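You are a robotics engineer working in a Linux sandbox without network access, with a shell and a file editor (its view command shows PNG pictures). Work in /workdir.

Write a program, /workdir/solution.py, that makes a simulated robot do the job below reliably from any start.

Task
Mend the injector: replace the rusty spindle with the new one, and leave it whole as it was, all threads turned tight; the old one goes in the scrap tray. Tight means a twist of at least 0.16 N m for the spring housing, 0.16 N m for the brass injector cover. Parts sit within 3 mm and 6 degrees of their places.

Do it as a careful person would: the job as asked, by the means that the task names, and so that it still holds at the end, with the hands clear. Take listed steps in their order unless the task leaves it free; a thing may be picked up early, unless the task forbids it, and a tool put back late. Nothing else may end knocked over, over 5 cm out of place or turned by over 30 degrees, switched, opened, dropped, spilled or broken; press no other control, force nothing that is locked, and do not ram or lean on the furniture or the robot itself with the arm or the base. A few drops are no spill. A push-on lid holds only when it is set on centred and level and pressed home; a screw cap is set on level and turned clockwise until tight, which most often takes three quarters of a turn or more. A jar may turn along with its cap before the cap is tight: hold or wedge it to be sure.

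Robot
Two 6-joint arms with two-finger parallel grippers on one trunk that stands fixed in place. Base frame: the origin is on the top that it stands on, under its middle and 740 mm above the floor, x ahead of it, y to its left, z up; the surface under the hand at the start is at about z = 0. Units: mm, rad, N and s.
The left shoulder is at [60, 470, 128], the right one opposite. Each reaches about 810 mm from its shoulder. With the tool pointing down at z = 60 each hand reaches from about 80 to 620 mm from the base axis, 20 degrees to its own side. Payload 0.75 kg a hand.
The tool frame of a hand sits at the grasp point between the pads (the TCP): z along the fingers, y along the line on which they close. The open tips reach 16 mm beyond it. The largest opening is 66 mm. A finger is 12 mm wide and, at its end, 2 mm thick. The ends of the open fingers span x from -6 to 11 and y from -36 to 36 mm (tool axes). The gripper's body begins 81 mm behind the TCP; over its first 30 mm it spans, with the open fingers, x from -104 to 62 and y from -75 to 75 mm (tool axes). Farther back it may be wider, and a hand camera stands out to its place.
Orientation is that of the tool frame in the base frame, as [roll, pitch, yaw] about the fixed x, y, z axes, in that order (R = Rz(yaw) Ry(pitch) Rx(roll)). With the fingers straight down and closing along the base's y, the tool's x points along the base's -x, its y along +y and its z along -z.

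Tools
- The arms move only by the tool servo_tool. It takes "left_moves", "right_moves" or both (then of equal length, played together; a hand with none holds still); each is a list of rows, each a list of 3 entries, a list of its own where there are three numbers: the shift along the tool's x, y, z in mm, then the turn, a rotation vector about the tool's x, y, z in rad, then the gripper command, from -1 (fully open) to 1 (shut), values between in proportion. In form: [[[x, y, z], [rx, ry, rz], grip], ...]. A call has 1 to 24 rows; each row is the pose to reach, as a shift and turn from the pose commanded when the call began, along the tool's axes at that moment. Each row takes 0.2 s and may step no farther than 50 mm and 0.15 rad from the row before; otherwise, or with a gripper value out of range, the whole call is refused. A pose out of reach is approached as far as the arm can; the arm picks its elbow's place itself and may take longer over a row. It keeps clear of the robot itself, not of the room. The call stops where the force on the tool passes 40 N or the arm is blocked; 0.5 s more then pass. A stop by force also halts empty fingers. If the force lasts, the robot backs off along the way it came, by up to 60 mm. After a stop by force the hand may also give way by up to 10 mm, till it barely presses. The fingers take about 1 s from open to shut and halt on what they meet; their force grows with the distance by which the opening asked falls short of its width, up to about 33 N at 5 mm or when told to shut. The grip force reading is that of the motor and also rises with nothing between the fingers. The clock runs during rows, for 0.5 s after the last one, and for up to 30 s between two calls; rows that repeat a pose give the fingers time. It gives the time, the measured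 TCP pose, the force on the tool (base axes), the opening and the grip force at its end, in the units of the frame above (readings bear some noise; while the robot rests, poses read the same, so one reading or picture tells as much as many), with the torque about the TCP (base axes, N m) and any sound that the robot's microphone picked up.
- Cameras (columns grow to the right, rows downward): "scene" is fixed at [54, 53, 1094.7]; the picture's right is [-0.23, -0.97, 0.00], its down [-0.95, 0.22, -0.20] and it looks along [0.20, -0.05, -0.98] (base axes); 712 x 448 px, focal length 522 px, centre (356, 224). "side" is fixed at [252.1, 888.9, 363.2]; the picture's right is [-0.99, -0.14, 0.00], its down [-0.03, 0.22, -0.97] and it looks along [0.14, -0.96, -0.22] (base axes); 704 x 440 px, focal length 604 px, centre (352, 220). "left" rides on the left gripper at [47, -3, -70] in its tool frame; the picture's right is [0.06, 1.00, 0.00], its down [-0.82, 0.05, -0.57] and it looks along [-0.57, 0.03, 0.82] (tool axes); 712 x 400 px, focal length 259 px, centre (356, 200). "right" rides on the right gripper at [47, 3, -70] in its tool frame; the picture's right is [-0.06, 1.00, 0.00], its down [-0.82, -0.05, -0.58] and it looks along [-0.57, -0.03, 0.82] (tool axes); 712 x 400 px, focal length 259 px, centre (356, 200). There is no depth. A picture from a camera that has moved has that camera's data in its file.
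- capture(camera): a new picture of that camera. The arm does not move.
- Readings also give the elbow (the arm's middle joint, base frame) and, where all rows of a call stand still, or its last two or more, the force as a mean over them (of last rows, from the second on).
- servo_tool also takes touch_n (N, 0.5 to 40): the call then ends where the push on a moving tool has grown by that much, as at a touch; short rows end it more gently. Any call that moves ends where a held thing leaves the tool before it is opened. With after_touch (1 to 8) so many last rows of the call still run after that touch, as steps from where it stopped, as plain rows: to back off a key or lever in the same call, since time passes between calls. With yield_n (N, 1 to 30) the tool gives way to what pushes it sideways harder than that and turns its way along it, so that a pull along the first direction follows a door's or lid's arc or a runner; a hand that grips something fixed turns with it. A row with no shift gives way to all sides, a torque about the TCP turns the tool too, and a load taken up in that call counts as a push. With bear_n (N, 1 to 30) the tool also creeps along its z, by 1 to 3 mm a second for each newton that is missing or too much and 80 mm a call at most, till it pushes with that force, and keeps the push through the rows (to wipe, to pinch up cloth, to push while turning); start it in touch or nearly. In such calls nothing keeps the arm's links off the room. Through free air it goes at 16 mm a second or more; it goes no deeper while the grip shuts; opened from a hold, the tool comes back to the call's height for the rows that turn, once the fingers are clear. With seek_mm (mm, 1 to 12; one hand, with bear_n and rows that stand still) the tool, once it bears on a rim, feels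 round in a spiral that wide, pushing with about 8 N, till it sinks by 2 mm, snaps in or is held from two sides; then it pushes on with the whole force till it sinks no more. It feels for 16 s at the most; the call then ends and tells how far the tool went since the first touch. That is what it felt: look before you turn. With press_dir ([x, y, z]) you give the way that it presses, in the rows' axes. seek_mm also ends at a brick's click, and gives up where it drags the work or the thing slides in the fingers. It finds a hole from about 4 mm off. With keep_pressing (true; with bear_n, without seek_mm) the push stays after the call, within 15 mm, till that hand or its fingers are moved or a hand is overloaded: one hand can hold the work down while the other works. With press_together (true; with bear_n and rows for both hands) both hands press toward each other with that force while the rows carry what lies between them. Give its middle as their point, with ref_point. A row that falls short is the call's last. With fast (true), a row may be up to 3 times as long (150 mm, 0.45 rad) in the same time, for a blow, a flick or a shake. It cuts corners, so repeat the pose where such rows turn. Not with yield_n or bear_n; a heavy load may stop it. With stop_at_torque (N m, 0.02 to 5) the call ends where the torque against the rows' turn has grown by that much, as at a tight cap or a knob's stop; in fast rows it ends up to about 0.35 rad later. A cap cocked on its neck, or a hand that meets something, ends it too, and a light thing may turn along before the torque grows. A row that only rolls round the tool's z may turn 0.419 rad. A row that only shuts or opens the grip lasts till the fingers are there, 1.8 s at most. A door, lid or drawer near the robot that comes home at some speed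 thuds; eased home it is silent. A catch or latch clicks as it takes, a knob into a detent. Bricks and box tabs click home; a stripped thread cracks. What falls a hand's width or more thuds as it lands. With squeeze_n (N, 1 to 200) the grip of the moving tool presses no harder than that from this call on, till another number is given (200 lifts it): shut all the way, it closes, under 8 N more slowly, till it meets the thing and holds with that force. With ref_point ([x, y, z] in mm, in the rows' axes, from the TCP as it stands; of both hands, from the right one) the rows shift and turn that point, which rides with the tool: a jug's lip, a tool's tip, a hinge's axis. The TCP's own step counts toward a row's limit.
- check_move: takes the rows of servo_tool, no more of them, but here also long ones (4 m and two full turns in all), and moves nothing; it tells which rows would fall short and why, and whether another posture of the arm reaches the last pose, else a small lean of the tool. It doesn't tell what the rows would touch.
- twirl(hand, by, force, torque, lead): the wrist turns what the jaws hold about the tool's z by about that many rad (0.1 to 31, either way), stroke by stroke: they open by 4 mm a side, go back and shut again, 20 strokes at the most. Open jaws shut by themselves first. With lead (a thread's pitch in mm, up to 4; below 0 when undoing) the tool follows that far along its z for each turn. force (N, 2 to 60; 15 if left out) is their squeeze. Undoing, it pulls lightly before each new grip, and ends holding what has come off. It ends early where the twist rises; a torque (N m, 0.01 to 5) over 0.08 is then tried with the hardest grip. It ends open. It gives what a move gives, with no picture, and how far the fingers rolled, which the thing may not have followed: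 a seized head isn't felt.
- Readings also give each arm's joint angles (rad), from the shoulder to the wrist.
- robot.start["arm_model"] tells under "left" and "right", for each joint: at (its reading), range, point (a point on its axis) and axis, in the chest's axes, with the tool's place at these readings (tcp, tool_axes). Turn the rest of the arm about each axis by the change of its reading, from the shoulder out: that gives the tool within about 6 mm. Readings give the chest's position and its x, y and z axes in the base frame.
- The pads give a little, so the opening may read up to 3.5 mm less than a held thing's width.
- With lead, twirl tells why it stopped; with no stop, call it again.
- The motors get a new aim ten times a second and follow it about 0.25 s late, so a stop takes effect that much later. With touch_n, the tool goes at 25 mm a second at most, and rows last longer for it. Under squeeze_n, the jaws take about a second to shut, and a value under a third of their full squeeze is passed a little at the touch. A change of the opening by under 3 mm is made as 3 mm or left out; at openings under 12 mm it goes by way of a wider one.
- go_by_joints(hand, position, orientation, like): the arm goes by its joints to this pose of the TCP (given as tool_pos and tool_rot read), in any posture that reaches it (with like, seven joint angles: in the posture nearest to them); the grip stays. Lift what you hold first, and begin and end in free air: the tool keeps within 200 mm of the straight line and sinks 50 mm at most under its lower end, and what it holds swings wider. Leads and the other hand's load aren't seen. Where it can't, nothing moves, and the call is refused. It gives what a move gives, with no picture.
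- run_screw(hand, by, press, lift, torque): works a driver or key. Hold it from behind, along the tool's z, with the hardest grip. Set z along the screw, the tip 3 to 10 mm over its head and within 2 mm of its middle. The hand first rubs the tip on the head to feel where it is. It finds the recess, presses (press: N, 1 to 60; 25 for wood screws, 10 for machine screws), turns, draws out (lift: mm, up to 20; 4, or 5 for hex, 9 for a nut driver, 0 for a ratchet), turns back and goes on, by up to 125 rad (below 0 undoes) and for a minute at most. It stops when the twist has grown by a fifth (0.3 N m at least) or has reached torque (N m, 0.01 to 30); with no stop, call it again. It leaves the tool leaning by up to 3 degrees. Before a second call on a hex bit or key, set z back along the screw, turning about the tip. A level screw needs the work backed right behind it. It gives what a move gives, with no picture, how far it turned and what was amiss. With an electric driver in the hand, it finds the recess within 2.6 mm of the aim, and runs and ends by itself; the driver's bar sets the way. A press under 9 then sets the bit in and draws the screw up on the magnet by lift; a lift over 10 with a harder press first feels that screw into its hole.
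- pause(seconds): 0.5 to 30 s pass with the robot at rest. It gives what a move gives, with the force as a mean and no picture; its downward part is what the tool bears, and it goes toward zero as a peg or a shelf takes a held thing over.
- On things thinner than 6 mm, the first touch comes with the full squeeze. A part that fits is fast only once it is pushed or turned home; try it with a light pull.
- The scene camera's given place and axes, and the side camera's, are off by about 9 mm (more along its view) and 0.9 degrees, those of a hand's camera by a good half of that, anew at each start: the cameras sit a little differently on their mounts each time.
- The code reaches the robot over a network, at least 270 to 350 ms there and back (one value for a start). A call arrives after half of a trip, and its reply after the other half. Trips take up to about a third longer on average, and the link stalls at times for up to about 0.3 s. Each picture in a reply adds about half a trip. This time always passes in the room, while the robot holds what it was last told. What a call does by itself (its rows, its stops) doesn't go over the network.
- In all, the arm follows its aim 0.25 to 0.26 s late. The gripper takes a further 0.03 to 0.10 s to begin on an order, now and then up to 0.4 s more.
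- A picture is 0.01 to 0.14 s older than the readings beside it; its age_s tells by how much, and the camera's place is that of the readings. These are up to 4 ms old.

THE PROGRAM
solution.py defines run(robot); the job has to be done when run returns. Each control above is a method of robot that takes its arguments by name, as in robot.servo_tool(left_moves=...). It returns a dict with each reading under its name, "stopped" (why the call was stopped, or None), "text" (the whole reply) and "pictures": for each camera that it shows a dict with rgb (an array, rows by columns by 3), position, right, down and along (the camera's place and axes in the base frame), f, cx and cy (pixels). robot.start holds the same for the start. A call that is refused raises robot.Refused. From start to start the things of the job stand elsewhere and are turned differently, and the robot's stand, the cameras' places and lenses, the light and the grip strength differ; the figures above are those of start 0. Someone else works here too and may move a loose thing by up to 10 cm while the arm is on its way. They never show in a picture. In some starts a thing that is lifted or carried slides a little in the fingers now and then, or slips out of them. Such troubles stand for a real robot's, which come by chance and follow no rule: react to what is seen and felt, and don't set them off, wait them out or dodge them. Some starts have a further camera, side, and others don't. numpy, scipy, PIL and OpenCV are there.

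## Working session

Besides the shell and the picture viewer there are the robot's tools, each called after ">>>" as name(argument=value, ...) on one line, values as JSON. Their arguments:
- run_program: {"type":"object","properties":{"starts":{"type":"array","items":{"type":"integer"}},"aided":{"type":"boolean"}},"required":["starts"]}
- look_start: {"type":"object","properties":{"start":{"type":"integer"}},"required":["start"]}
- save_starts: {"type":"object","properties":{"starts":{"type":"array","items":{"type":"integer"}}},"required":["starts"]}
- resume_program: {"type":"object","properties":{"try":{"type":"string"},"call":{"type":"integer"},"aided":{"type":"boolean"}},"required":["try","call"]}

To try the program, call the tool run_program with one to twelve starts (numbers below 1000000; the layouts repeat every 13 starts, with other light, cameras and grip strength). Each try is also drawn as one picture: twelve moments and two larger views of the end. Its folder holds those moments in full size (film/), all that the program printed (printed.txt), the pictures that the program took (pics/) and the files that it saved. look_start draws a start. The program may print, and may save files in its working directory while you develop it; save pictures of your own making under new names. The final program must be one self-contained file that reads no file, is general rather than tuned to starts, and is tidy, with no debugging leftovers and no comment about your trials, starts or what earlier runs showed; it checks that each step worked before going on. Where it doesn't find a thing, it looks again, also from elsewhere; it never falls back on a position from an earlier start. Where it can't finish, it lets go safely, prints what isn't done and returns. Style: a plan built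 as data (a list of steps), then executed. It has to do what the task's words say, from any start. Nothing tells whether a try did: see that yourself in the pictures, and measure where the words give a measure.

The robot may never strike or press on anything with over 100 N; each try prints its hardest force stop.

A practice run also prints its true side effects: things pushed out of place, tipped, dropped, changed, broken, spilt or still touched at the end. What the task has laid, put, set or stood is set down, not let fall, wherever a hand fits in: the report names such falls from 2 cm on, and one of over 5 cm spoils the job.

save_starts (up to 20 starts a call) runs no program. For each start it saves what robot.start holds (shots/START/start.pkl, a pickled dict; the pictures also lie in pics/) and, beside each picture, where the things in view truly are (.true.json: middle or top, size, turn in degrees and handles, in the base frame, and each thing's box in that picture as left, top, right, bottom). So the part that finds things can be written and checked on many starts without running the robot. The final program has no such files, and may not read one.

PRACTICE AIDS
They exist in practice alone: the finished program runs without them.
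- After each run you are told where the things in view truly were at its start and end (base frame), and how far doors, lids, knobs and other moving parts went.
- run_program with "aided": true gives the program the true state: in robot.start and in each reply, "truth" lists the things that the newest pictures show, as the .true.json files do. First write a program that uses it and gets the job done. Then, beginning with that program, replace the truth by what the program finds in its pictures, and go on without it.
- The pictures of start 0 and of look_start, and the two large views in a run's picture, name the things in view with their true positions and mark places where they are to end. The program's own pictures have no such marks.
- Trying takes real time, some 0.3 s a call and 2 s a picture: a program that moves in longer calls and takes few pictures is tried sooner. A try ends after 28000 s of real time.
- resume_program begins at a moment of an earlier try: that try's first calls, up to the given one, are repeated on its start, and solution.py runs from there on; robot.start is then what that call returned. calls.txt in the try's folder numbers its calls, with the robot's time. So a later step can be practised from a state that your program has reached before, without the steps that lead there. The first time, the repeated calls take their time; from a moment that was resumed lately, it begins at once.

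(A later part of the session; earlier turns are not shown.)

>>> run_program(starts=[33,34,35,36,38,39,40,41,42], aided=true)

```text
start 33: the program ran to its end; ended at 2243 s after 984 calls; force stops 0; side effects: none; picture: runs/024_start33/film.png
truly, at the start (base frame, mm): new spindle middle [191.0, 186.0, 38.0], turned 100.0 degrees; brass injector cover middle [140.0, 200.0, 114.0], turned -90.0 degrees; scrap tray top [230.0, -20.0, 4.0], turned -90.0 degrees; leaflet middle [470.0, 165.0, 133.0], turned -87.0 degrees; wax tin middle [527.0, -411.0, 23.0], turned -83.0 degrees; carton middle [526.0, 730.0, 23.0], turned -85.0 degrees; carton middle [540.0, -290.0, 45.0], turned -90.0 degrees
truly, at the end (base frame, mm): brass injector cover middle [140.0, 200.0, 114.0], turned -99.0 degrees; rusty spindle middle [235.0, -17.0, 14.0], turned -129.0 degrees; scrap tray top [230.0, -20.0, 4.0], turned -90.0 degrees
Trouble in the step 'set the collar aside': forced drop
Trouble in the step 'fit the new spindle': forced drop
Trouble in the step 'fit the collar': the bronze spring collar was hemmed in
Trouble in the step 'fit the collar': the bronze spring collar is not where it was
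Trouble in the step 'fit the collar': the bronze spring collar is nowhere to be seen
Trouble in the step 'fit the cover': the brass injector cover is not where it was
The injector is mended.

start 34: the program ran to its end; ended at 1919 s after 804 calls; force stops 0; side effects: none; picture: runs/024_start34/film.png
truly, at the start (base frame, mm): new spindle middle [134.0, 44.0, 38.0], turned 53.0 degrees; brass injector cover middle [190.0, 200.0, 114.0], turned -90.0 degrees; scrap tray top [280.0, -20.0, 4.0], turned -90.0 degrees; leaflet middle [408.0, 287.0, 133.0], turned -95.0 degrees; wax tin middle [577.0, -411.0, 23.0], turned -83.0 degrees; carton middle [590.0, -290.0, 45.0], turned -90.0 degrees
truly, at the end (base frame, mm): new spindle middle [190.0, 200.0, 102.0], turned 143.0 degrees; blue pressure spring middle [191.0, 200.0, 118.0], turned 45.0 degrees; bronze spring collar middle [247.0, 357.0, 6.0], turned -57.0 degrees; spring housing middle [179.0, 331.0, 32.0], turned -43.0 degrees; brass injector cover middle [258.0, 449.0, 24.0], turned -118.0 degrees; rusty spindle middle [279.0, -14.0, 14.0], turned -152.0 degrees; scrap tray top [280.0, -20.0, 4.0], turned -90.0 degrees; leaflet middle [421.0, 286.0, 133.0], turned -93.0 degrees
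Trouble in the step 'unscrew the cover and set it aside': forced drop
Trouble in the step 'fit the spring': forced drop
Trouble in the step 'fit the collar': forced drop
Trouble in the step 'fit the collar': the bronze spring collar was hemmed in
Trouble in the step 'fit the collar': the bronze spring collar is not where it was
Trouble in the step 'fit the collar': the bronze spring collar is no longer there
Trouble in the step 'fit the collar': the bronze spring collar is nowhere to be seen
Trouble in the step 'fit the collar': the bronze spring collar is out of reach
Trouble in the step 'fit the collar': the bronze spring collar is out of reach
Trouble in the step 'fit the collar': the bronze spring collar is out of reach
Trouble in the step 'fit the collar': the bronze spring collar is no longer there
Trouble in the step 'fit the collar': the bronze spring collar is out of reach
Not done: fit the collar; fit the spring housing; tighten the spring housing; fit the cover; tighten the cover

start 35: the program ran to its end; ended at 1497 s after 693 calls; force stops 0; side effects: none; picture: runs/024_start35/film.png
truly, at the start (base frame, mm): new spindle middle [134.0, 45.0, 38.0], turned -152.0 degrees; brass injector cover middle [240.0, 200.0, 114.0], turned -90.0 degrees; scrap tray top [330.0, -20.0, 4.0], turned -90.0 degrees; leaflet middle [454.0, 294.0, 133.0], turned -79.0 degrees; spindle block middle [109.0, 89.0, 15.0], turned -96.0 degrees; wax tin middle [627.0, -411.0, 23.0], turned -83.0 degrees
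truly, at the end (base frame, mm): new spindle middle [240.0, 200.0, 102.0], turned -93.0 degrees; brass injector cover middle [240.0, 200.0, 114.0], turned -68.0 degrees; rusty spindle middle [330.0, -19.0, 14.0], turned -160.0 degrees; scrap tray top [329.0, -32.0, 4.0], turned -94.0 degrees; leaflet middle [461.0, 298.0, 133.0], turned -77.0 degrees; wax tin middle [627.0, -411.0, 23.0], turned -83.0 degrees
Trouble in the step 'fit the new spindle': forced drop
Trouble in the step 'fit the cover': forced drop
The injector is mended.

start 36: the program ran to its end; ended at 1696 s after 706 calls; force stops 0; side effects: none; picture: runs/024_start36/film.png
truly, at the start (base frame, mm): new spindle middle [184.0, 276.0, 38.0], turned 72.0 degrees; brass injector cover middle [190.0, 200.0, 114.0], turned -90.0 degrees; scrap tray top [280.0, -20.0, 4.0], turned -90.0 degrees; leaflet middle [531.0, 187.0, 133.0], turned -83.0 degrees; wax tin middle [577.0, -411.0, 23.0], turned -83.0 degrees; carton middle [590.0, -290.0, 45.0], turned -90.0 degrees
truly, at the end (base frame, mm): new spindle middle [190.0, 200.0, 102.0], turned 87.0 degrees; blue pressure spring middle [320.0, 56.0, 10.0], turned -85.0 degrees; bronze spring collar middle [396.0, 202.0, 6.0], turned -63.0 degrees; spring housing middle [329.0, 201.0, 32.0], turned -39.0 degrees; brass injector cover middle [325.0, 333.0, 24.0], turned 31.0 degrees; rusty spindle middle [284.0, -16.0, 14.0], turned 163.0 degrees; scrap tray top [280.0, -20.0, 4.0], turned -90.0 degrees
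Trouble in the step 'unscrew the cover and set it aside': forced drop
Trouble in the step 'set the collar aside': forced drop
Trouble in the step 'set the collar aside': the bronze spring collar is nowhere to be seen
Trouble in the step 'fit the spring': forced drop
Trouble in the step 'fit the spring': the blue pressure spring was hemmed in
Trouble in the step 'fit the spring': the blue pressure spring is out of reach
Trouble in the step 'fit the spring': the blue pressure spring is out of reach
Trouble in the step 'fit the spring': the blue pressure spring is out of reach
Trouble in the step 'fit the spring': the blue pressure spring is out of reach
Trouble in the step 'fit the spring': the blue pressure spring is out of reach
Trouble in the step 'fit the spring': the blue pressure spring is out of reach
Trouble in the step 'fit the spring': the blue pressure spring is out of reach
Trouble in the step 'fit the spring': the blue pressure spring is out of reach
Not done: fit the spring; fit the collar; fit the spring housing; tighten the spring housing; fit the cover; tighten the cover

start 38: the program ran to its end; ended at 2727 s after 1121 calls; force stops 0; side effects: none; picture: runs/024_start38/film.png
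truly, at the start (base frame, mm): new spindle middle [146.0, 56.0, 10.0], turned -104.0 degrees; brass injector cover middle [340.0, 200.0, 114.0], turned -90.0 degrees; scrap tray top [430.0, -20.0, 4.0], turned -90.0 degrees; leaflet middle [633.0, 289.0, 133.0], turned -74.0 degrees; spindle block middle [244.0, 43.0, 15.0], turned -102.0 degrees; scrap tray middle [430.0, -20.0, 14.0], turned -90.0 degrees
truly, at the end (base frame, mm): new spindle middle [340.0, 200.0, 102.0], turned -50.0 degrees; blue pressure spring middle [340.0, 200.0, 118.0], turned -119.0 degrees; bronze spring collar middle [145.0, 234.0, 6.0], turned -102.0 degrees; spring housing middle [338.0, 349.0, 32.0], turned -51.0 degrees; brass injector cover middle [360.0, -36.0, 23.0], turned 150.0 degrees; rusty spindle middle [446.0, -17.0, 14.0], turned 5.0 degrees; scrap tray top [449.0, -22.0, 4.0], turned -93.0 degrees; steel wear strip middle [163.0, 680.0, 6.0], turned -102.0 degrees
Trouble in the step 'unscrew the cover and set it aside': forced drop
Trouble in the step 'lay the rusty spindle in the scrap tray': the scrap tray is not where it was
Trouble in the step 'fit the collar': forced drop
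Trouble in the step 'fit the collar': the bronze spring collar is nowhere to be seen
Trouble in the step 'fit the collar': the bronze spring collar is not where it was
Trouble in the step 'fit the collar': the brass injector cover is no longer there
Trouble in the step 'fit the collar': the bronze spring collar is not where it was
Trouble in the step 'fit the collar': the bronze spring collar is not where it was
Trouble in the step 'fit the collar': the bronze spring collar is not where it was
Trouble in the step 'fit the collar': the bronze spring collar is out of reach
Trouble in the step 'fit the collar': the bronze spring collar is not where it was
Trouble in the step 'fit the collar': the bronze spring collar is nowhere to be seen
Not done: fit the collar; fit the spring housing; tighten the spring housing; fit the cover; tighten the cover

start 39: the program ran to its end; ended at 2663 s after 1129 calls; force stops 0; side effects: inj collar on the floor; picture: runs/024_start39/film.png
truly, at the start (base frame, mm): new spindle middle [286.0, 129.0, 38.0], turned 158.0 degrees; brass injector cover middle [340.0, 200.0, 114.0], turned -90.0 degrees; scrap tray top [430.0, -20.0, 4.0], turned -90.0 degrees
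truly, at the end (base frame, mm): new spindle middle [340.0, 200.0, 102.0], turned -112.0 degrees; blue pressure spring middle [341.0, 200.0, 118.0], turned 31.0 degrees; spring housing middle [342.0, 350.0, 32.0], turned -44.0 degrees; brass injector cover middle [469.0, 249.0, 40.0], turned -42.0 degrees; rusty spindle middle [429.0, -14.0, 14.0], turned -24.0 degrees; scrap tray top [430.0, -20.0, 4.0], turned -90.0 degrees; steel wear strip middle [163.0, 680.0, 6.0], turned -102.0 degrees
Trouble in the step 'set the collar aside': forced drop
Trouble in the step 'set the spring aside': forced drop
Trouble in the step 'fit the new spindle': forced drop
Trouble in the step 'fit the collar': the bronze spring collar did not slide on
Trouble in the step 'fit the collar': the bronze spring collar is not where it was
Trouble in the step 'fit the collar': the bronze spring collar is nowhere to be seen
Trouble in the step 'fit the collar': the left arm was stopped: stopped in row 10 (left hand): the held thing left the tool; the commanded pose is now the measured one
Trouble in the step 'fit the collar': the bronze spring collar is not where it was
Trouble in the step 'fit the collar': the bronze spring collar is out of reach
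Trouble in the step 'fit the collar': the bronze spring collar is out of reach
Trouble in the step 'fit the collar': the right arm was stopped: stopped in row 13 (right hand): the arm was blocked; the commanded pose is now the measured one
Trouble in the step 'fit the collar': the right arm was stopped: stopped in row 13 (right hand): the arm was blocked; the commanded pose is now the measured one
Trouble in the step 'fit the collar': the right arm was stopped: stopped in row 13 (right hand): the arm was blocked (forearm on something outside); the commanded pose is now the measured one
Not done: fit the collar; fit the spring housing; tighten the spring housing; fit the cover; tighten the cover

start 40: the program ran to its end; ended at 1699 s after 779 calls; force stops 2, the hardest at 41 N; side effects: none; picture: runs/024_start40/film.png
truly, at the start (base frame, mm): new spindle middle [268.0, 126.0, 38.0], turned -62.0 degrees; brass injector cover middle [240.0, 200.0, 114.0], turned -90.0 degrees; scrap tray top [330.0, -20.0, 4.0], turned -90.0 degrees; leaflet middle [450.0, 304.0, 133.0], turned -76.0 degrees; wax tin middle [627.0, -411.0, 23.0], turned -83.0 degrees
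truly, at the end (base frame, mm): new spindle middle [240.0, 200.0, 102.0], turned -63.0 degrees; blue pressure spring middle [241.0, 200.0, 118.0], turned -94.0 degrees; bronze spring collar middle [240.0, 200.0, 136.0], turned -114.0 degrees; spring housing middle [-15.0, 295.0, 18.0], turned -45.0 degrees; brass injector cover middle [254.0, 349.0, 40.0], turned -28.0 degrees; rusty spindle middle [328.0, -22.0, 14.0], turned -49.0 degrees; scrap tray top [330.0, -20.0, 4.0], turned -90.0 degrees; leaflet middle [450.0, 304.0, 133.0], turned -76.0 degrees
Trouble in the step 'unscrew the spring housing and set it aside': forced drop
Trouble in the step 'unscrew the spring housing and set it aside': the left arm was stopped: stopped in row 4 (left hand): the force on the tool passed its limit at 40 N (the readings are from after the stop); the commanded pose is now the measured one
Trouble in the step 'fit the spring housing': forced drop
Trouble in the step 'fit the spring housing': the spring housing did not slide on
Trouble in the step 'fit the spring housing': the left arm was stopped: stopped in row 8 (left hand): the force on the tool passed its limit at 41 N (the readings are from after the stop); the commanded pose is now the measured one
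Trouble in the step 'fit the spring housing': the spring housing is not where it was
Trouble in the step 'fit the spring housing': the spring housing is out of reach
Trouble in the step 'fit the spring housing': the spring housing is out of reach
Trouble in the step 'fit the spring housing': the spring housing is out of reach
Trouble in the step 'fit the spring housing': the spring housing is out of reach
Trouble in the step 'fit the spring housing': the spring housing is out of reach
Trouble in the step 'fit the spring housing': the spring housing is out of reach
Not done: fit the spring housing; tighten the spring housing; fit the cover; tighten the cover

start 41: the program ran to its end; ended at 1930 s after 842 calls; force stops 1, the hardest at 53 N; side effects: none; picture: runs/024_start41/film.png
truly, at the start (base frame, mm): new spindle middle [109.0, 123.0, 38.0], turned 124.0 degrees; brass injector cover middle [140.0, 200.0, 114.0], turned -90.0 degrees; scrap tray top [230.0, -20.0, 4.0], turned -90.0 degrees; leaflet middle [436.0, 284.0, 133.0], turned -82.0 degrees; wax tin middle [527.0, -411.0, 23.0], turned -83.0 degrees; carton middle [540.0, -290.0, 45.0], turned -90.0 degrees
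truly, at the end (base frame, mm): new spindle middle [140.0, 200.0, 102.0], turned -153.0 degrees; blue pressure spring middle [141.0, 199.0, 118.0], turned 77.0 degrees; bronze spring collar middle [255.0, 115.0, 6.0], turned -77.0 degrees; spring housing middle [261.0, 279.0, 32.0], turned -31.0 degrees; brass injector cover middle [329.0, 111.0, 24.0], turned -137.0 degrees; rusty spindle middle [212.0, -54.0, 14.0], turned -51.0 degrees; scrap tray top [230.0, -20.0, 4.0], turned -90.0 degrees; leaflet middle [455.0, 288.0, 133.0], turned -80.0 degrees; wax tin middle [527.0, -411.0, 23.0], turned -83.0 degrees
Trouble in the step 'unscrew the cover and set it aside': forced drop
Trouble in the step 'set the spring aside': forced drop
Trouble in the step 'lay the rusty spindle in the scrap tray': forced drop
Trouble in the step 'fit the new spindle': forced drop
Trouble in the step 'fit the collar': the bronze spring collar is not where it was
Trouble in the step 'fit the collar': the bronze spring collar was hemmed in
Trouble in the step 'fit the collar': the bronze spring collar is not where it was
Trouble in the step 'fit the collar': the hand has no room to place the brass injector cover
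Trouble in the step 'fit the collar': the left arm was stopped: stopped in row 4 (left hand): the force on the tool passed its limit at 53 N (the readings are from after the stop); the commanded pose is now the measured one
Trouble in the step 'fit the collar': the brass injector cover is not where it was
Trouble in the step 'fit the collar': the bronze spring collar is not where it was
Trouble in the step 'fit the collar': the bronze spring collar is no longer there
Trouble in the step 'fit the collar': the bronze spring collar is no longer there
Trouble in the step 'fit the collar': the bronze spring collar is nowhere to be seen
Not done: fit the collar; fit the spring housing; tighten the spring housing; fit the cover; tighten the cover

start 42: the program ran to its end; ended at 1161 s after 541 calls; force stops 0; side effects: none; picture: runs/024_start42/film.png
truly, at the start (base frame, mm): new spindle middle [156.0, 72.0, 38.0], turned 33.0 degrees; brass injector cover middle [140.0, 150.0, 114.0], turned -90.0 degrees; scrap tray top [230.0, -70.0, 4.0], turned -90.0 degrees; leaflet middle [386.0, 277.0, 133.0], turned -105.0 degrees; wax tin middle [527.0, -461.0, 23.0], turned -83.0 degrees; carton middle [540.0, -340.0, 45.0], turned -90.0 degrees
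truly, at the end (base frame, mm): new spindle middle [140.0, 150.0, 102.0], turned 32.0 degrees; blue pressure spring middle [293.0, 69.0, 10.0], turned 33.0 degrees; bronze spring collar middle [226.0, 204.0, 6.0], turned -30.0 degrees; spring housing middle [251.0, 334.0, 32.0], turned 57.0 degrees; brass injector cover middle [200.0, 285.0, 24.0], turned -134.0 degrees; rusty spindle middle [217.0, -53.0, 14.0], turned -163.0 degrees; scrap tray top [228.0, -70.0, 4.0], turned -89.0 degrees; wax tin middle [527.0, -461.0, 23.0], turned -83.0 degrees; carton middle [540.0, -340.0, 45.0], turned -90.0 degrees; leaflet middle [451.0, 265.0, 133.0], turned -91.0 degrees
Trouble in the step 'unscrew the cover and set it aside': forced drop
Trouble in the step 'lay the rusty spindle in the scrap tray': forced drop
Trouble in the step 'fit the spring': forced drop
Trouble in the step 'fit the spring': the blue pressure spring is out of reach
Trouble in the step 'fit the spring': the blue pressure spring is out of reach
Trouble in the step 'fit the spring': the blue pressure spring is out of reach
Trouble in the step 'fit the spring': the blue pressure spring is out of reach
Trouble in the step 'fit the spring': the blue pressure spring is out of reach
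Trouble in the step 'fit the spring': the blue pressure spring is out of reach
Trouble in the step 'fit the spring': the blue pressure spring is out of reach
Trouble in the step 'fit the spring': the blue pressure spring is out of reach
Trouble in the step 'fit the spring': the blue pressure spring is out of reach
Not done: fit the spring; fit the collar; fit the spring housing; tighten the spring housing; fit the cover; tighten the cover
```

```bash
cd /workdir; ls; wc -l src/*; ls runs | tail -15; cat dev/build.sh; cat dev/sum.sh; cat dev/drop.py; cat dev/log.py
```

```text
dev
m0.png
m1.png
m2.png
pics
runs
shots
solution.py
src
src_v0
src_v1
src_v2
start0
t1.py
t2.py
    5 src/05_dbg.txt
  141 src/10_base.py
  159 src/20_view.py
  120 src/25_fit.py
  235 src/30_arm.py
  141 src/40_things.py
  118 src/50_find.py
  153 src/60_space.py
  420 src/70_bench.py
  304 src/80_job.py
 1796 total
023_start28
023_start29
023_start30
023_start31
023_start32
023_start37
024_start33
024_start34
024_start35
024_start36
024_start38
024_start39
024_start40
024_start41
024_start42
#!/bin/bash
# usage: build.sh [dev files]
cd /workdir/src
{ cat 10_base.py 05_dbg.txt; for f in [2-9]*.py; do cat $f; done; } > /workdir/dev/sol.py
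{ cat /workdir/dev/sol.py; for f in "$@"; do cat /workdir/dev/$f; done; } > /workdir/solution.py
python3 -c "import ast;ast.parse(open('/workdir/solution.py').read())"
#!/bin/bash
for d in "$@"; do echo "######## $d"; grep -a "^== .* [1-9] [0-9.]*$\|~\|^!!\|^end" /workdir/runs/$d/log.txt | grep -v "torque grew" | cut -c1-${W:-190}; done

# ---- forced drops
_travel=Bench.travel; _DROP={}
def _tr(self,goal):
    if 'rng' not in _DROP: _DROP['rng']=np.random.default_rng(int(abs(self.arm.robot.start['pictures']['scene']['position'][0])*1000)+int(self.arm.robot.start['pictures']['scene']['rgb'].sum())+_SEED)
    rng=_DROP['rng']; key=(_TAG[0])
    if self.part and key not in _DROP and self.aim is not None and length(goal.p[:2]-self.aim.p[:2])<1:
        _DROP[key]=1
        if rng.random()<_P:
            self.rise(); path=self.space().route(goal); k=int(rng.integers(1,len(path)))
            self.arm.follow(path[:k],20)
            trace('   ~DROP',self.part.name,self.arm.tool.p)
            self.arm.grip(self.grip.width+12); self.arm.opening=0
            raise Trouble('forced drop')
    return _travel(self,goal)
Bench.travel=_tr
_P=0.3; _SEED=0


# ---- dev logging
VIEWS=[]; _T={}; _TAG=['']; _LOG=open('log.txt','w')
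def trace(*a):
    s=' '.join([('%.2f'%x if isinstance(x,float) else str(x)) for x in a])
    if a[0]=='==': _TAG[0]=a[1]
    if a[0] in ('aligned','inserted','closed','down') and a[1] in _T:
        t=_T[a[1]]; s+=' | true %s tilt %s'%(np.array(t['centre'])-_T.get('axis',0),t['tilt'])
    _LOG.write(s+'\n'); _LOG.flush()
_print=print
def print(*a): _print(*a); trace('!!',*a)
def TRUTH(reply): return {t['name']:t for t in reply.get('truth',[]) if 'centre' in t and t['name'] not in ('carton','wax tin')}
_read=Arm.read
def _rd(self,reply):
    _read(self,reply)
    T=TRUTH(reply)
    if 'axis' not in _T and COVER.name in T: _T['axis']=np.array(T[COVER.name]['centre'])*[1,1,0]
    job=_JOB[0] if _JOB else None
    for n,t in T.items():
        if n in _T and length(np.array(t['centre'])-_T[n]['centre'])>3 and not (job and job.part and job.part.name==n):
            trace('   ~moved',reply['clock'],n,_T[n]['centre'],'->',t['centre'],t['tilt'],'tool',self.tool.p)
        _T[n]=t
    ex=[l for l in reply.get('text','').split('\n') if l and not l.startswith(('right','chest','left','clock'))]
    F=reply.get(self.side+'_ft_force')
    if F is not None and length(np.array(F))>25: trace('   ~force',reply['clock'],F,self.tool.p)
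    if reply.get('stopped') or any('sound' in l or 'heard' in l for l in ex): trace('   ~reply',reply.get('clock'),reply.get('stopped'),ex)
Arm.read=_rd
_look=Arm.look
def _lk(self):
    v=_look(self); J=_JOB[0]
    VIEWS.append(dict(tag=_TAG[0],rgb=cv2.imencode('.jpg',v.rgb,[1,97,cv2.IMWRITE_JPEG_SAMPLING_FACTOR,cv2.IMWRITE_JPEG_SAMPLING_FACTOR_444])[1],f=v.f,q=v.q,w=self.width,truth=dict(_T),clock=self.reply['clock'],
        poses={t.name:(p.p,p.R) for t,p in J.poses.items()},held=None if not J.part else (J.part.name,J.grip.hold.p,J.grip.hold.R),side=self.side))
    trace('   [view %d]'%(len(VIEWS)-1))
    return v
Arm.look=_lk
_JOB=[]; _init=Job.__init__
def _in(self,robot): _init(self,robot); _JOB.append(self)
Job.__init__=_in
_run=run
def run(robot):
    try: _run(robot)
    finally:
        import resource
        trace('end',_JOB[0].arm.reply['clock'],_time.time()-_T0,'cpu',_time.process_time(),'MB',resource.getrusage(0).ru_maxrss//1024)
        for d in VIEWS:
            a=[a for a in _JOB[0].arms if a.side==d['side']][0]; c,t=a.camera_at(d['q']),a.tool_at(d['q'])
            d.update(cam=(c.p,c.R),tool=(t.p,t.R),wood=a.wood,errors=a.errors)
        _pickle.dump(VIEWS,open('views.pkl','wb'))
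cv2.setNumThreads(1)
import ctypes as _ct
    for _n in ('scipy_openblas_set_num_threads64_','scipy_openblas_set_num_threads'):
        if hasattr(_ct.CDLL(_l),_n): getattr(_ct.CDLL(_l),_n)(1)
```

```bash
cd /workdir; cat src/10_base.py src/20_view.py src/25_fit.py
```

```text
"""Replace the rusty spindle of the injector with the new one.

The arm first calibrates itself and its hand camera on the grain of the bench.  Every part is then
found, measured in the hand and checked in its place by fitting its outline to hand pictures.
Units are mm, rad, N and s; the bench top is z = 0.
"""
import itertools
from dataclasses import dataclass, replace
from functools import cached_property, lru_cache

import cv2
import numpy as np
from scipy.optimize import least_squares
from scipy.spatial import ConvexHull
from scipy.spatial.transform import Rotation


class Trouble(Exception):
    """A step did not work out; the message tells why."""


# ---------------------------------------------------------------- geometry

EX, EY, EZ = np.eye(3)
DOWN = np.diag([-1.0, 1.0, -1.0])


def turn(vector):
    return Rotation.from_rotvec(vector).as_matrix()


def turn_of(matrix):
    return Rotation.from_matrix(matrix).as_rotvec()


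def about_z(angle):
    c, s = np.cos(angle), np.sin(angle)
    return np.array([[c, -s, 0], [s, c, 0], [0, 0, 1.0]])


def about_y(angle):
    c, s = np.cos(angle), np.sin(angle)
    return np.array([[c, 0, s], [0, 1.0, 0], [-s, 0, c]])


def length(v):
    return np.linalg.norm(v, axis=-1)


def unit(v):
    v = np.asarray(v, float)
    return v / np.maximum(length(v), 1e-9)[..., None]


def heading(angle):
    return np.array([np.cos(angle), np.sin(angle), 0.0])


def angle_between(a, b):
    return float(np.arctan2(length(np.cross(a, b)), a @ b))


def swing(a, b):
    """The shortest turn that takes the direction a to the direction b."""
    pivot = np.cross(a, b)
    if length(pivot) < 1e-9:
        pivot = np.cross(a, EX if abs(a[0]) < 0.9 else EY)
    return turn(unit(pivot) * angle_between(a, b))


def grid(*axes):
    return np.stack(np.meshgrid(*axes, indexing="ij"), -1).reshape(-1, len(axes)).astype(float)


def spread(half, step):
    count = int(round(half / step))
    return np.arange(-count, count + 1) * step


@dataclass
class Pose:
    """A frame: its origin p and its axes, the columns of R."""
    p: np.ndarray
    R: np.ndarray

    @property
    def axis(self):
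        return self.R[:, 2]

    def __matmul__(self, other):
        return Pose(self.p + self.R @ other.p, self.R @ other.R)

    def inverse(self):
        return Pose(-self.R.T @ self.p, self.R.T)

    def outer(self, points):
        return np.asarray(points, float) @ self.R.T + self.p

    def inner(self, points):
        return (np.asarray(points, float) - self.p) @ self.R

    def moved(self, shift):
        return Pose(self.p + shift, self.R)


def standing(x, y, z=0.0, yaw=0.0):
    return Pose(np.array([x, y, z], float), about_z(yaw))



def ring(radius, z, x=0.0, y=0.0, count=12):
    return np.array([[x, y, z] + radius * heading(2 * np.pi * k / count) for k in range(count)])


def drum(radius, low, high, x=0.0, y=0.0):
    return np.vstack([ring(radius, low, x, y), ring(radius, high, x, y)])


class Solids:
    """Convex pieces, each given by its corners."""

    def __init__(self, pieces):
        self.pieces = pieces
        faces = [np.unique(ConvexHull(corners).equations.round(4), axis=0) for corners in pieces]
        self.starts = np.cumsum([0] + [len(f) for f in faces[:-1]])
        self.faces = np.vstack(faces)

    def beyond(self, points):
        return points @ self.faces[:, :3].T + self.faces[:, 3]

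    def distance(self, points):
        return np.maximum.reduceat(self.beyond(points), self.starts, -1).min(-1)

    def hide(self, points, eye):
        """Which of the points they hide from the eye."""
        near, far = self.beyond(points) + 1, self.beyond(eye) + 1
        crossing = near / np.where(np.abs(near - far) < 1e-6, 1e-6, near - far)
        enter = np.maximum.reduceat(np.where(far < near + 1e-6, crossing, 0), self.starts, -1)
        leave = np.minimum.reduceat(np.where(far < near + 1e-6, 1, crossing), self.starts, -1)
        return (np.maximum(enter, 0) < np.minimum(leave, 1)).any(-1)

# ---------------------------------------------------------------- pictures

# Convex pieces of a finger as (x, y outward from its pad, z) in the tool frame.
FINGER_PIECES = (
    [(x, y, z) for xs, ys, z in (((-3, 9), (0, 2.5), 16.5), ((-33, 21), (0, 15), -42)) for x in xs for y in ys],
    [(x, y, z) for xs, ys, z in (((-20, 22), (0, 18), -38), ((-33, 29), (0, 30), -47), ((-25, 25), (0, 70), -64))
     for x in xs for y in ys])
# Edges are sought in brightness and in two colour contrasts.
EDGE_COLOURS = np.array([[0.4, 0.4, 0.2], [1.5, -1.5, 0], [0.6, 0.6, -1.2]])


def sample(image, pixels, outside=0.0):
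    """The image's values at the given pixel positions (last axis: column, row)."""
    flat = np.asarray(pixels, np.float32).reshape(-1, 2)
    padded = np.zeros(((len(flat) // 1000 + 1) * 1000, 2), np.float32)
    padded[:len(flat)] = np.clip(flat, -1e4, 1e4)
    values = cv2.remap(image, padded.reshape(-1, 1000, 2), None, cv2.INTER_LINEAR,
                       borderMode=cv2.BORDER_CONSTANT, borderValue=outside)
    return values.reshape((-1,) + image.shape[2:])[:len(flat)].reshape(pixels.shape[:-1] + image.shape[2:])


class View:
    """A picture with the pose of its camera."""

    def __init__(self, picture, camera):
        self.rgb = np.ascontiguousarray(picture["rgb"], np.uint8)
        self.camera = camera
        self.f = float(picture["f"])
        self.centre = np.array([picture["cx"], picture["cy"]], float) - 0.5
        self.clear = np.zeros(self.rgb.shape[:2], np.uint8)
        self.clear[2:-2, 2:-2] = 1
        self.arm = self.q = self.tool = None

    def project(self, points):
        local = self.camera.inner(points)
        return local[..., :2] / np.maximum(local[..., 2:], 3.0) * self.f + self.centre

    def rays(self, pixels):
        flat = (np.asarray(pixels, float) - self.centre) / self.f
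        return np.concatenate([flat, np.ones(flat.shape[:-1] + (1,))], -1)

    def hide_fingers(self, width):
        for piece, side in itertools.product(FINGER_PIECES, (1, -1)):
            corners = (np.array(piece) + [0, width / 2 + 0.2, 0]) * [1, side, 1]
            pixels = np.round(self.project(self.tool.outer(corners))).astype(np.int32)
            cv2.fillConvexPoly(self.clear, cv2.convexHull(pixels), 0)

    def plan_view(self, image, corner, size, scale, height=0.0):
        """The image laid out on a level plane; column u, row v shows the point corner + scale * (u, v)."""
        lens = np.array([[self.f, 0, self.centre[0]], [0, self.f, self.centre[1]], [0, 0, 1]])
        plane = np.c_[EX * scale, EY * scale, np.r_[corner, height] - self.camera.p]
        homography = lens @ self.camera.R.T @ plane
        flat = cv2.warpPerspective(image, homography, size, flags=cv2.INTER_LINEAR | cv2.WARP_INVERSE_MAP)
        u, v = np.arange(size[0]), np.arange(size[1])[:, None]
        flat[homography[2, 0] * u + homography[2, 1] * v + homography[2, 2] <= 1] = 0
        return flat

    def uncovered(self, solids, height):
        """Where the picture shows neither the fingers nor what the solids have above a height."""
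        free = self.clear.copy()
        for corners in solids.pieces:
            upper = np.maximum(corners, [-np.inf, -np.inf, height])
            if corners[:, 2].max() > height and self.camera.inner(upper)[:, 2].min() > 5:
                cv2.fillConvexPoly(free, cv2.convexHull(np.round(self.project(upper)).astype(np.int32)), 0)
        return free

    def tinted(self, tint, colours):
        """From 0 to 1: how far each colour differs from the bench's wood in the way of the tint."""
        redness, blueness, low, high = tint
        red, green, blue = np.moveaxis(np.log((colours + np.float32(8)) / np.float32(self.arm.wood + 8)), -1, 0)
        amount = (redness * (red - green) + blueness * (blue - green) - low) / (high - low)
        return np.clip(amount, 0, 1) * np.clip(3 * green + 4.5, 0, 1)

    @lru_cache(maxsize=22)
    def gradients(self, blur):
        """Products gx gx, gx gy, gy gy of the colour gradients, which tell how strong an edge is in any direction."""
        logs = cv2.GaussianBlur(cv2.log(self.rgb + np.float32(25)), (0, 0), blur)
        channels = cv2.transform(logs, EDGE_COLOURS * np.hypot(blur, 1.2) / 8)
        gx, gy = cv2.Sobel(channels, -1, 1, 0), cv2.Sobel(channels, -1, 0, 1)
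        return cv2.merge([cv2.transform(product, np.ones((1, 3))) for product in (gx * gx, gx * gy, gy * gy)])

    def edge_strength(self, pixels, normals, blur):
        """From 0 to 1: how clearly the picture has an edge with the given normal at each position."""
        xx, xy, yy = np.moveaxis(sample(self.gradients(blur), pixels), -1, 0)
        across = xx * normals[..., 0] ** 2 + 2 * xy * normals[..., 0] * normals[..., 1] + yy * normals[..., 1] ** 2
        strength = np.sqrt(np.maximum(across - 3 * (xx + yy - across), 0))
        return strength / (strength + 0.1)

    @cached_property
    def grain(self):
        """Distinct spots of the bench's grain: their rough places, their pixels and their descriptors."""
        scale = np.clip(self.camera.p[2] / 300, 0.7, 1.2)
        corner = self.camera.p[:2] + self.camera.axis[:2] * min(self.camera.p[2], 300) * 0.7 - 330 * scale
        grey = cv2.cvtColor(self.plan_view(self.rgb, corner, (660, 660), scale), cv2.COLOR_RGB2GRAY)
        usable = cv2.erode(self.plan_view(self.clear, corner, (660, 660), scale), np.ones((11, 11), np.uint8))
        grey = cv2.convertScaleAbs(grey, alpha=130 / max(np.median(grey[usable > 0]), 20) if usable.any() else 1)
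        points, descriptors = cv2.SIFT_create(1500, contrastThreshold=0.015).detectAndCompute(grey, usable)
        places = np.array([point.pt for point in points]).reshape(-1, 2) * scale + corner
        return places, self.project(np.c_[places, np.zeros(len(places))]), descriptors


# ---------------------------------------------------------------- calibration

def shared_grain(first, second):
    """Pixels in two views that show the same spots of the bench top."""
    (places_a, pixels_a, marks_a), (places_b, pixels_b, marks_b) = first.grain, second.grain
    none = np.zeros((0, 2)), np.zeros((0, 2))
    if min(len(places_a), len(places_b)) < 20:
        return none
    pairs = np.array([(best.queryIdx, best.trainIdx)
                      for best, runner_up in cv2.BFMatcher().knnMatch(marks_a, marks_b, k=2)
                      if best.distance < 0.75 * runner_up.distance], int).reshape(-1, 2)
    pairs = pairs[length(places_a[pairs[:, 0]] - places_b[pairs[:, 1]]) < 70]
    if len(pairs) < 15:
        return none
    a, b = pixels_a[pairs[:, 0]], pixels_b[pairs[:, 1]]
    agreeing = cv2.findHomography(a, b, cv2.RANSAC, 1.5)[1]
    if agreeing is None or agreeing.sum() < 15:
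        return none
    return a[agreeing.ravel() > 0], b[agreeing.ravel() > 0]


def calibrate(arm, views):
    """Find the arm's errors that make the views agree on the bench top.  Other arms' views stay as they are."""
    View.gradients.cache_clear()
    matches = [(i, j, *shared_grain(views[i], views[j])) for i, j in itertools.combinations(range(len(views)), 2)
               if arm in (views[i].arm, views[j].arm)]
    matches = [(i, j, a[::len(a) // 80 + 1], b[::len(a) // 80 + 1]) for i, j, a, b in matches if len(a)]
    if len(matches) < 10:
        return False
    first, second = (np.concatenate([np.full(len(match[2]), match[k]) for match in matches]) for k in (0, 1))
    rays = np.concatenate([views[i].rays(a) for i, _, a, _ in matches])
    seen = np.concatenate([views[j].rays(b)[:, :2] for _, j, _, b in matches])

    def misfit(scaled):
        cameras = [arm.camera_at(view.q, scaled * arm.ERROR_SIZES) if view.arm is arm else view.camera
                   for view in views]
        p, R = np.array([camera.p for camera in cameras]), np.array([camera.R for camera in cameras])
        out = np.einsum("nab,nb->na", R[first], rays)
        spots = p[first] - out * (p[first, 2] / out[:, 2])[:, None]
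        local = np.einsum("nab,na->nb", R[second], spots - p[second])
        return np.r_[((local[:, :2] / local[:, 2:] - seen) * views[0].f / 2).ravel(), scaled]

    scaled = arm.errors / arm.ERROR_SIZES
    for tolerance in (3.0, 0.3):
        scaled = least_squares(misfit, scaled, loss="soft_l1", f_scale=tolerance, max_nfev=40).x
    typical = 2 * np.median(length(misfit(scaled)[:-len(scaled)].reshape(-1, 2)))
    trace("calibrate", len(matches), len(rays), typical, scaled * arm.ERROR_SIZES * np.where(arm.ERROR_SIZES < 1, 1e3, 1))
    if typical > 1.2:
        return False
    arm.errors = scaled * arm.ERROR_SIZES
    arm.wood = np.median(np.vstack([sample(cv2.blur(views[j].rgb, (15, 15)), b)
                                    for _, j, _, b in matches if views[j].arm is arm]), 0)
    for view in views:
        if view.arm is arm:
            view.camera, view.tool = arm.camera_at(view.q), arm.tool_at(view.q)
    return True



# ---------------------------------------------------------------- outlines

class Shape:
    """What a thing looks like in its own frame: round drums (low z, high z, radius), circles and straight edges."""

    def __init__(self, step, drums=(), circles=(), edges=()):
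        self.step = step
        self.drums = np.array(drums, float).reshape(-1, 3)
        points, tangents = [np.zeros((0, 3))], [np.zeros((0, 3))]
        for x, y, z, radius in circles:
            out = ring(1, 0, count=max(int(2 * np.pi * radius / step), 10))
            points.append([x, y, z] + radius * out)
            tangents.append(np.cross(EZ, out))
        for a, b in np.array(edges, float).reshape(-1, 2, 3):
            points.append(np.linspace(a, b, int(length(b - a) / step) + 2))
            tangents.append(np.tile(unit(b - a), (len(points[-1]), 1)))
        self.points, self.tangents = np.vstack(points), np.vstack(tangents)

    def hides(self, points, eye):
        """Which of the points (own frame) it hides from the eye."""
        low, high, radius = self.drums.T[:, :, None]
        ray = eye - points
        rise = np.where(np.abs(ray[:, 2]) < 1e-6, 1e-6, ray[:, 2])
        ends = np.array([(low + 0.3 - points[:, 2]) / rise, (high - 0.3 - points[:, 2]) / rise])
        first, last = np.maximum(ends.min(0), 0), np.minimum(ends.max(0), 1)
        x, y = points[:, 0], points[:, 1]
        nearest = np.clip(-(x * ray[:, 0] + y * ray[:, 1]) / (length(ray[:, :2]) ** 2 + 1e-9), first, last)
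        return ((first < last) & (np.hypot(x + nearest * ray[:, 0], y + nearest * ray[:, 1]) < radius - 0.3)).any(0)

    def outline(self, eye):
        """Points and tangents of the edges that an eye (own frame) sees."""
        points, tangents = [self.points], [self.tangents]
        distance, bearing = length(eye[:2]), np.arctan2(eye[1], eye[0])
        for (low, high, radius), side in itertools.product(self.drums, (1, -1)):
            if distance > radius + 5 and high - low > 3:
                heights = np.linspace(low + 1, high - 1, int((high - low) / self.step) + 1)
                points.append(radius * heading(bearing + side * np.arccos(radius / distance)) + heights[:, None] * EZ)
                tangents.append(np.tile(EZ, (len(heights), 1)))
        points, tangents = np.vstack(points), np.vstack(tangents)
        seen = ~self.hides(points, eye)
        return points[seen], tangents[seen]


def traced(shape, pose, view, solids):
    """The outline's points that a view shows, with their pixels and the normals there."""
    points, tangents = shape.outline(pose.inner(view.camera.p))
    places = pose.outer(points)
    pixels = view.project(places)
    along = view.project(pose.outer(points + 0.5 * tangents)) - pixels
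    seen = (sample(view.clear, pixels) > 0) & (view.camera.inner(places)[:, 2] > 20)
    seen[seen] = ~solids.hide(places[seen], view.camera.p)
    return points[seen], pixels[seen], unit(along[seen])[:, ::-1] * [1, -1]


@dataclass
class Fit:
    pose: Pose
    support: float
    extent: int

    @property
    def evidence(self):
        return self.support * self.extent / (self.extent + 40)


def fit_outline(shape, pose, views, solids, frame, freedom, rounds=7):
    """Move a shape from a first guess to where its outline lies on the views' edges.

    freedom is the expected error of the guess, as shifts along and turns about the axes of frame."""
    free = np.flatnonzero(freedom)
    sizes = np.array(freedom, float)[free]
    local = frame.inverse() @ pose

    def posed(scaled):
        change = np.zeros(6)
        change[free] = scaled * sizes
        return frame @ Pose(change[:3], turn(change[3:])) @ local

    def measure(scaled, offsets, blur):
        """For each outline point, how the freedoms move it along its normal, and the edges along that normal."""
        now, nudged = posed(scaled), [posed(scaled + 0.01 * e) for e in np.eye(len(free))]
        slopes, strengths = [], []
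        for view in views:
            points, pixels, normals = traced(shape, now, view, solids)
            slopes.append(np.array([((view.project(other.outer(points)) - pixels) * normals).sum(1) / 0.01
                                    for other in nudged]).T)
            across = pixels[:, None] + offsets[:, None] * normals[:, None]
            strengths.append(view.edge_strength(across, normals[:, None], blur))
        return np.vstack(slopes), np.vstack(strengths)

    scaled = np.zeros(len(free))
    slopes = measure(scaled, np.zeros(1), 0.8)[0]
    if len(slopes) < 12:
        return Fit(pose, 0.0, len(slopes))
    sway = np.sqrt((slopes ** 2).mean(0))
    gap = 1.0
    while np.prod(2 * np.round(2.2 * sway / gap) + 1) > 6000:
        gap *= 1.2
    trials = grid(*[spread(2.2, gap / max(s, 1e-6)) for s in sway])
    reach = np.ceil(min(np.abs(slopes).sum(1).max() * 2.5, 90)) + 1
    slopes, strengths = measure(scaled, spread(reach, 1), 0.8 if gap < 2 else 2.0)
    keep = np.arange(0, len(slopes), len(slopes) // 500 + 1)
    columns = np.clip(np.round(trials @ slopes[keep].T) + reach, 0, 2 * reach).astype(int)
    scaled = trials[np.argmax(strengths[keep, columns].mean(1) - 0.004 * (trials ** 2).sum(1))]
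    offsets = spread(5, 0.5)
    for slack in np.maximum(np.geomspace(2.0, 0.5, rounds), 0.7):
        slopes, strengths = measure(scaled, offsets, 0.8)
        if len(slopes) < 12:
            return Fit(pose, 0.0, len(slopes))
        before, middle, after = strengths[:, :-2], strengths[:, 1:-1], strengths[:, 2:]
        peaks = middle * (middle > before) * (middle >= after)
        places = offsets[1:-1] + 0.25 * (after - before) / np.maximum(2 * middle - before - after, 1e-6) * (peaks > 0)
        weights = peaks ** 2 * np.exp(-0.5 * (places / slack) ** 2)
        weights /= weights.sum(1, keepdims=True) + 0.04
        trust = min(1.0, 150 / len(slopes))
        normal = trust * (slopes.T * weights.sum(1)) @ slopes + np.eye(len(free))
        scaled = scaled + np.linalg.solve(normal, trust * slopes.T @ (weights * places).sum(1) - scaled)
    return Fit(posed(scaled), float(weights.sum(1).mean()), len(slopes))
```

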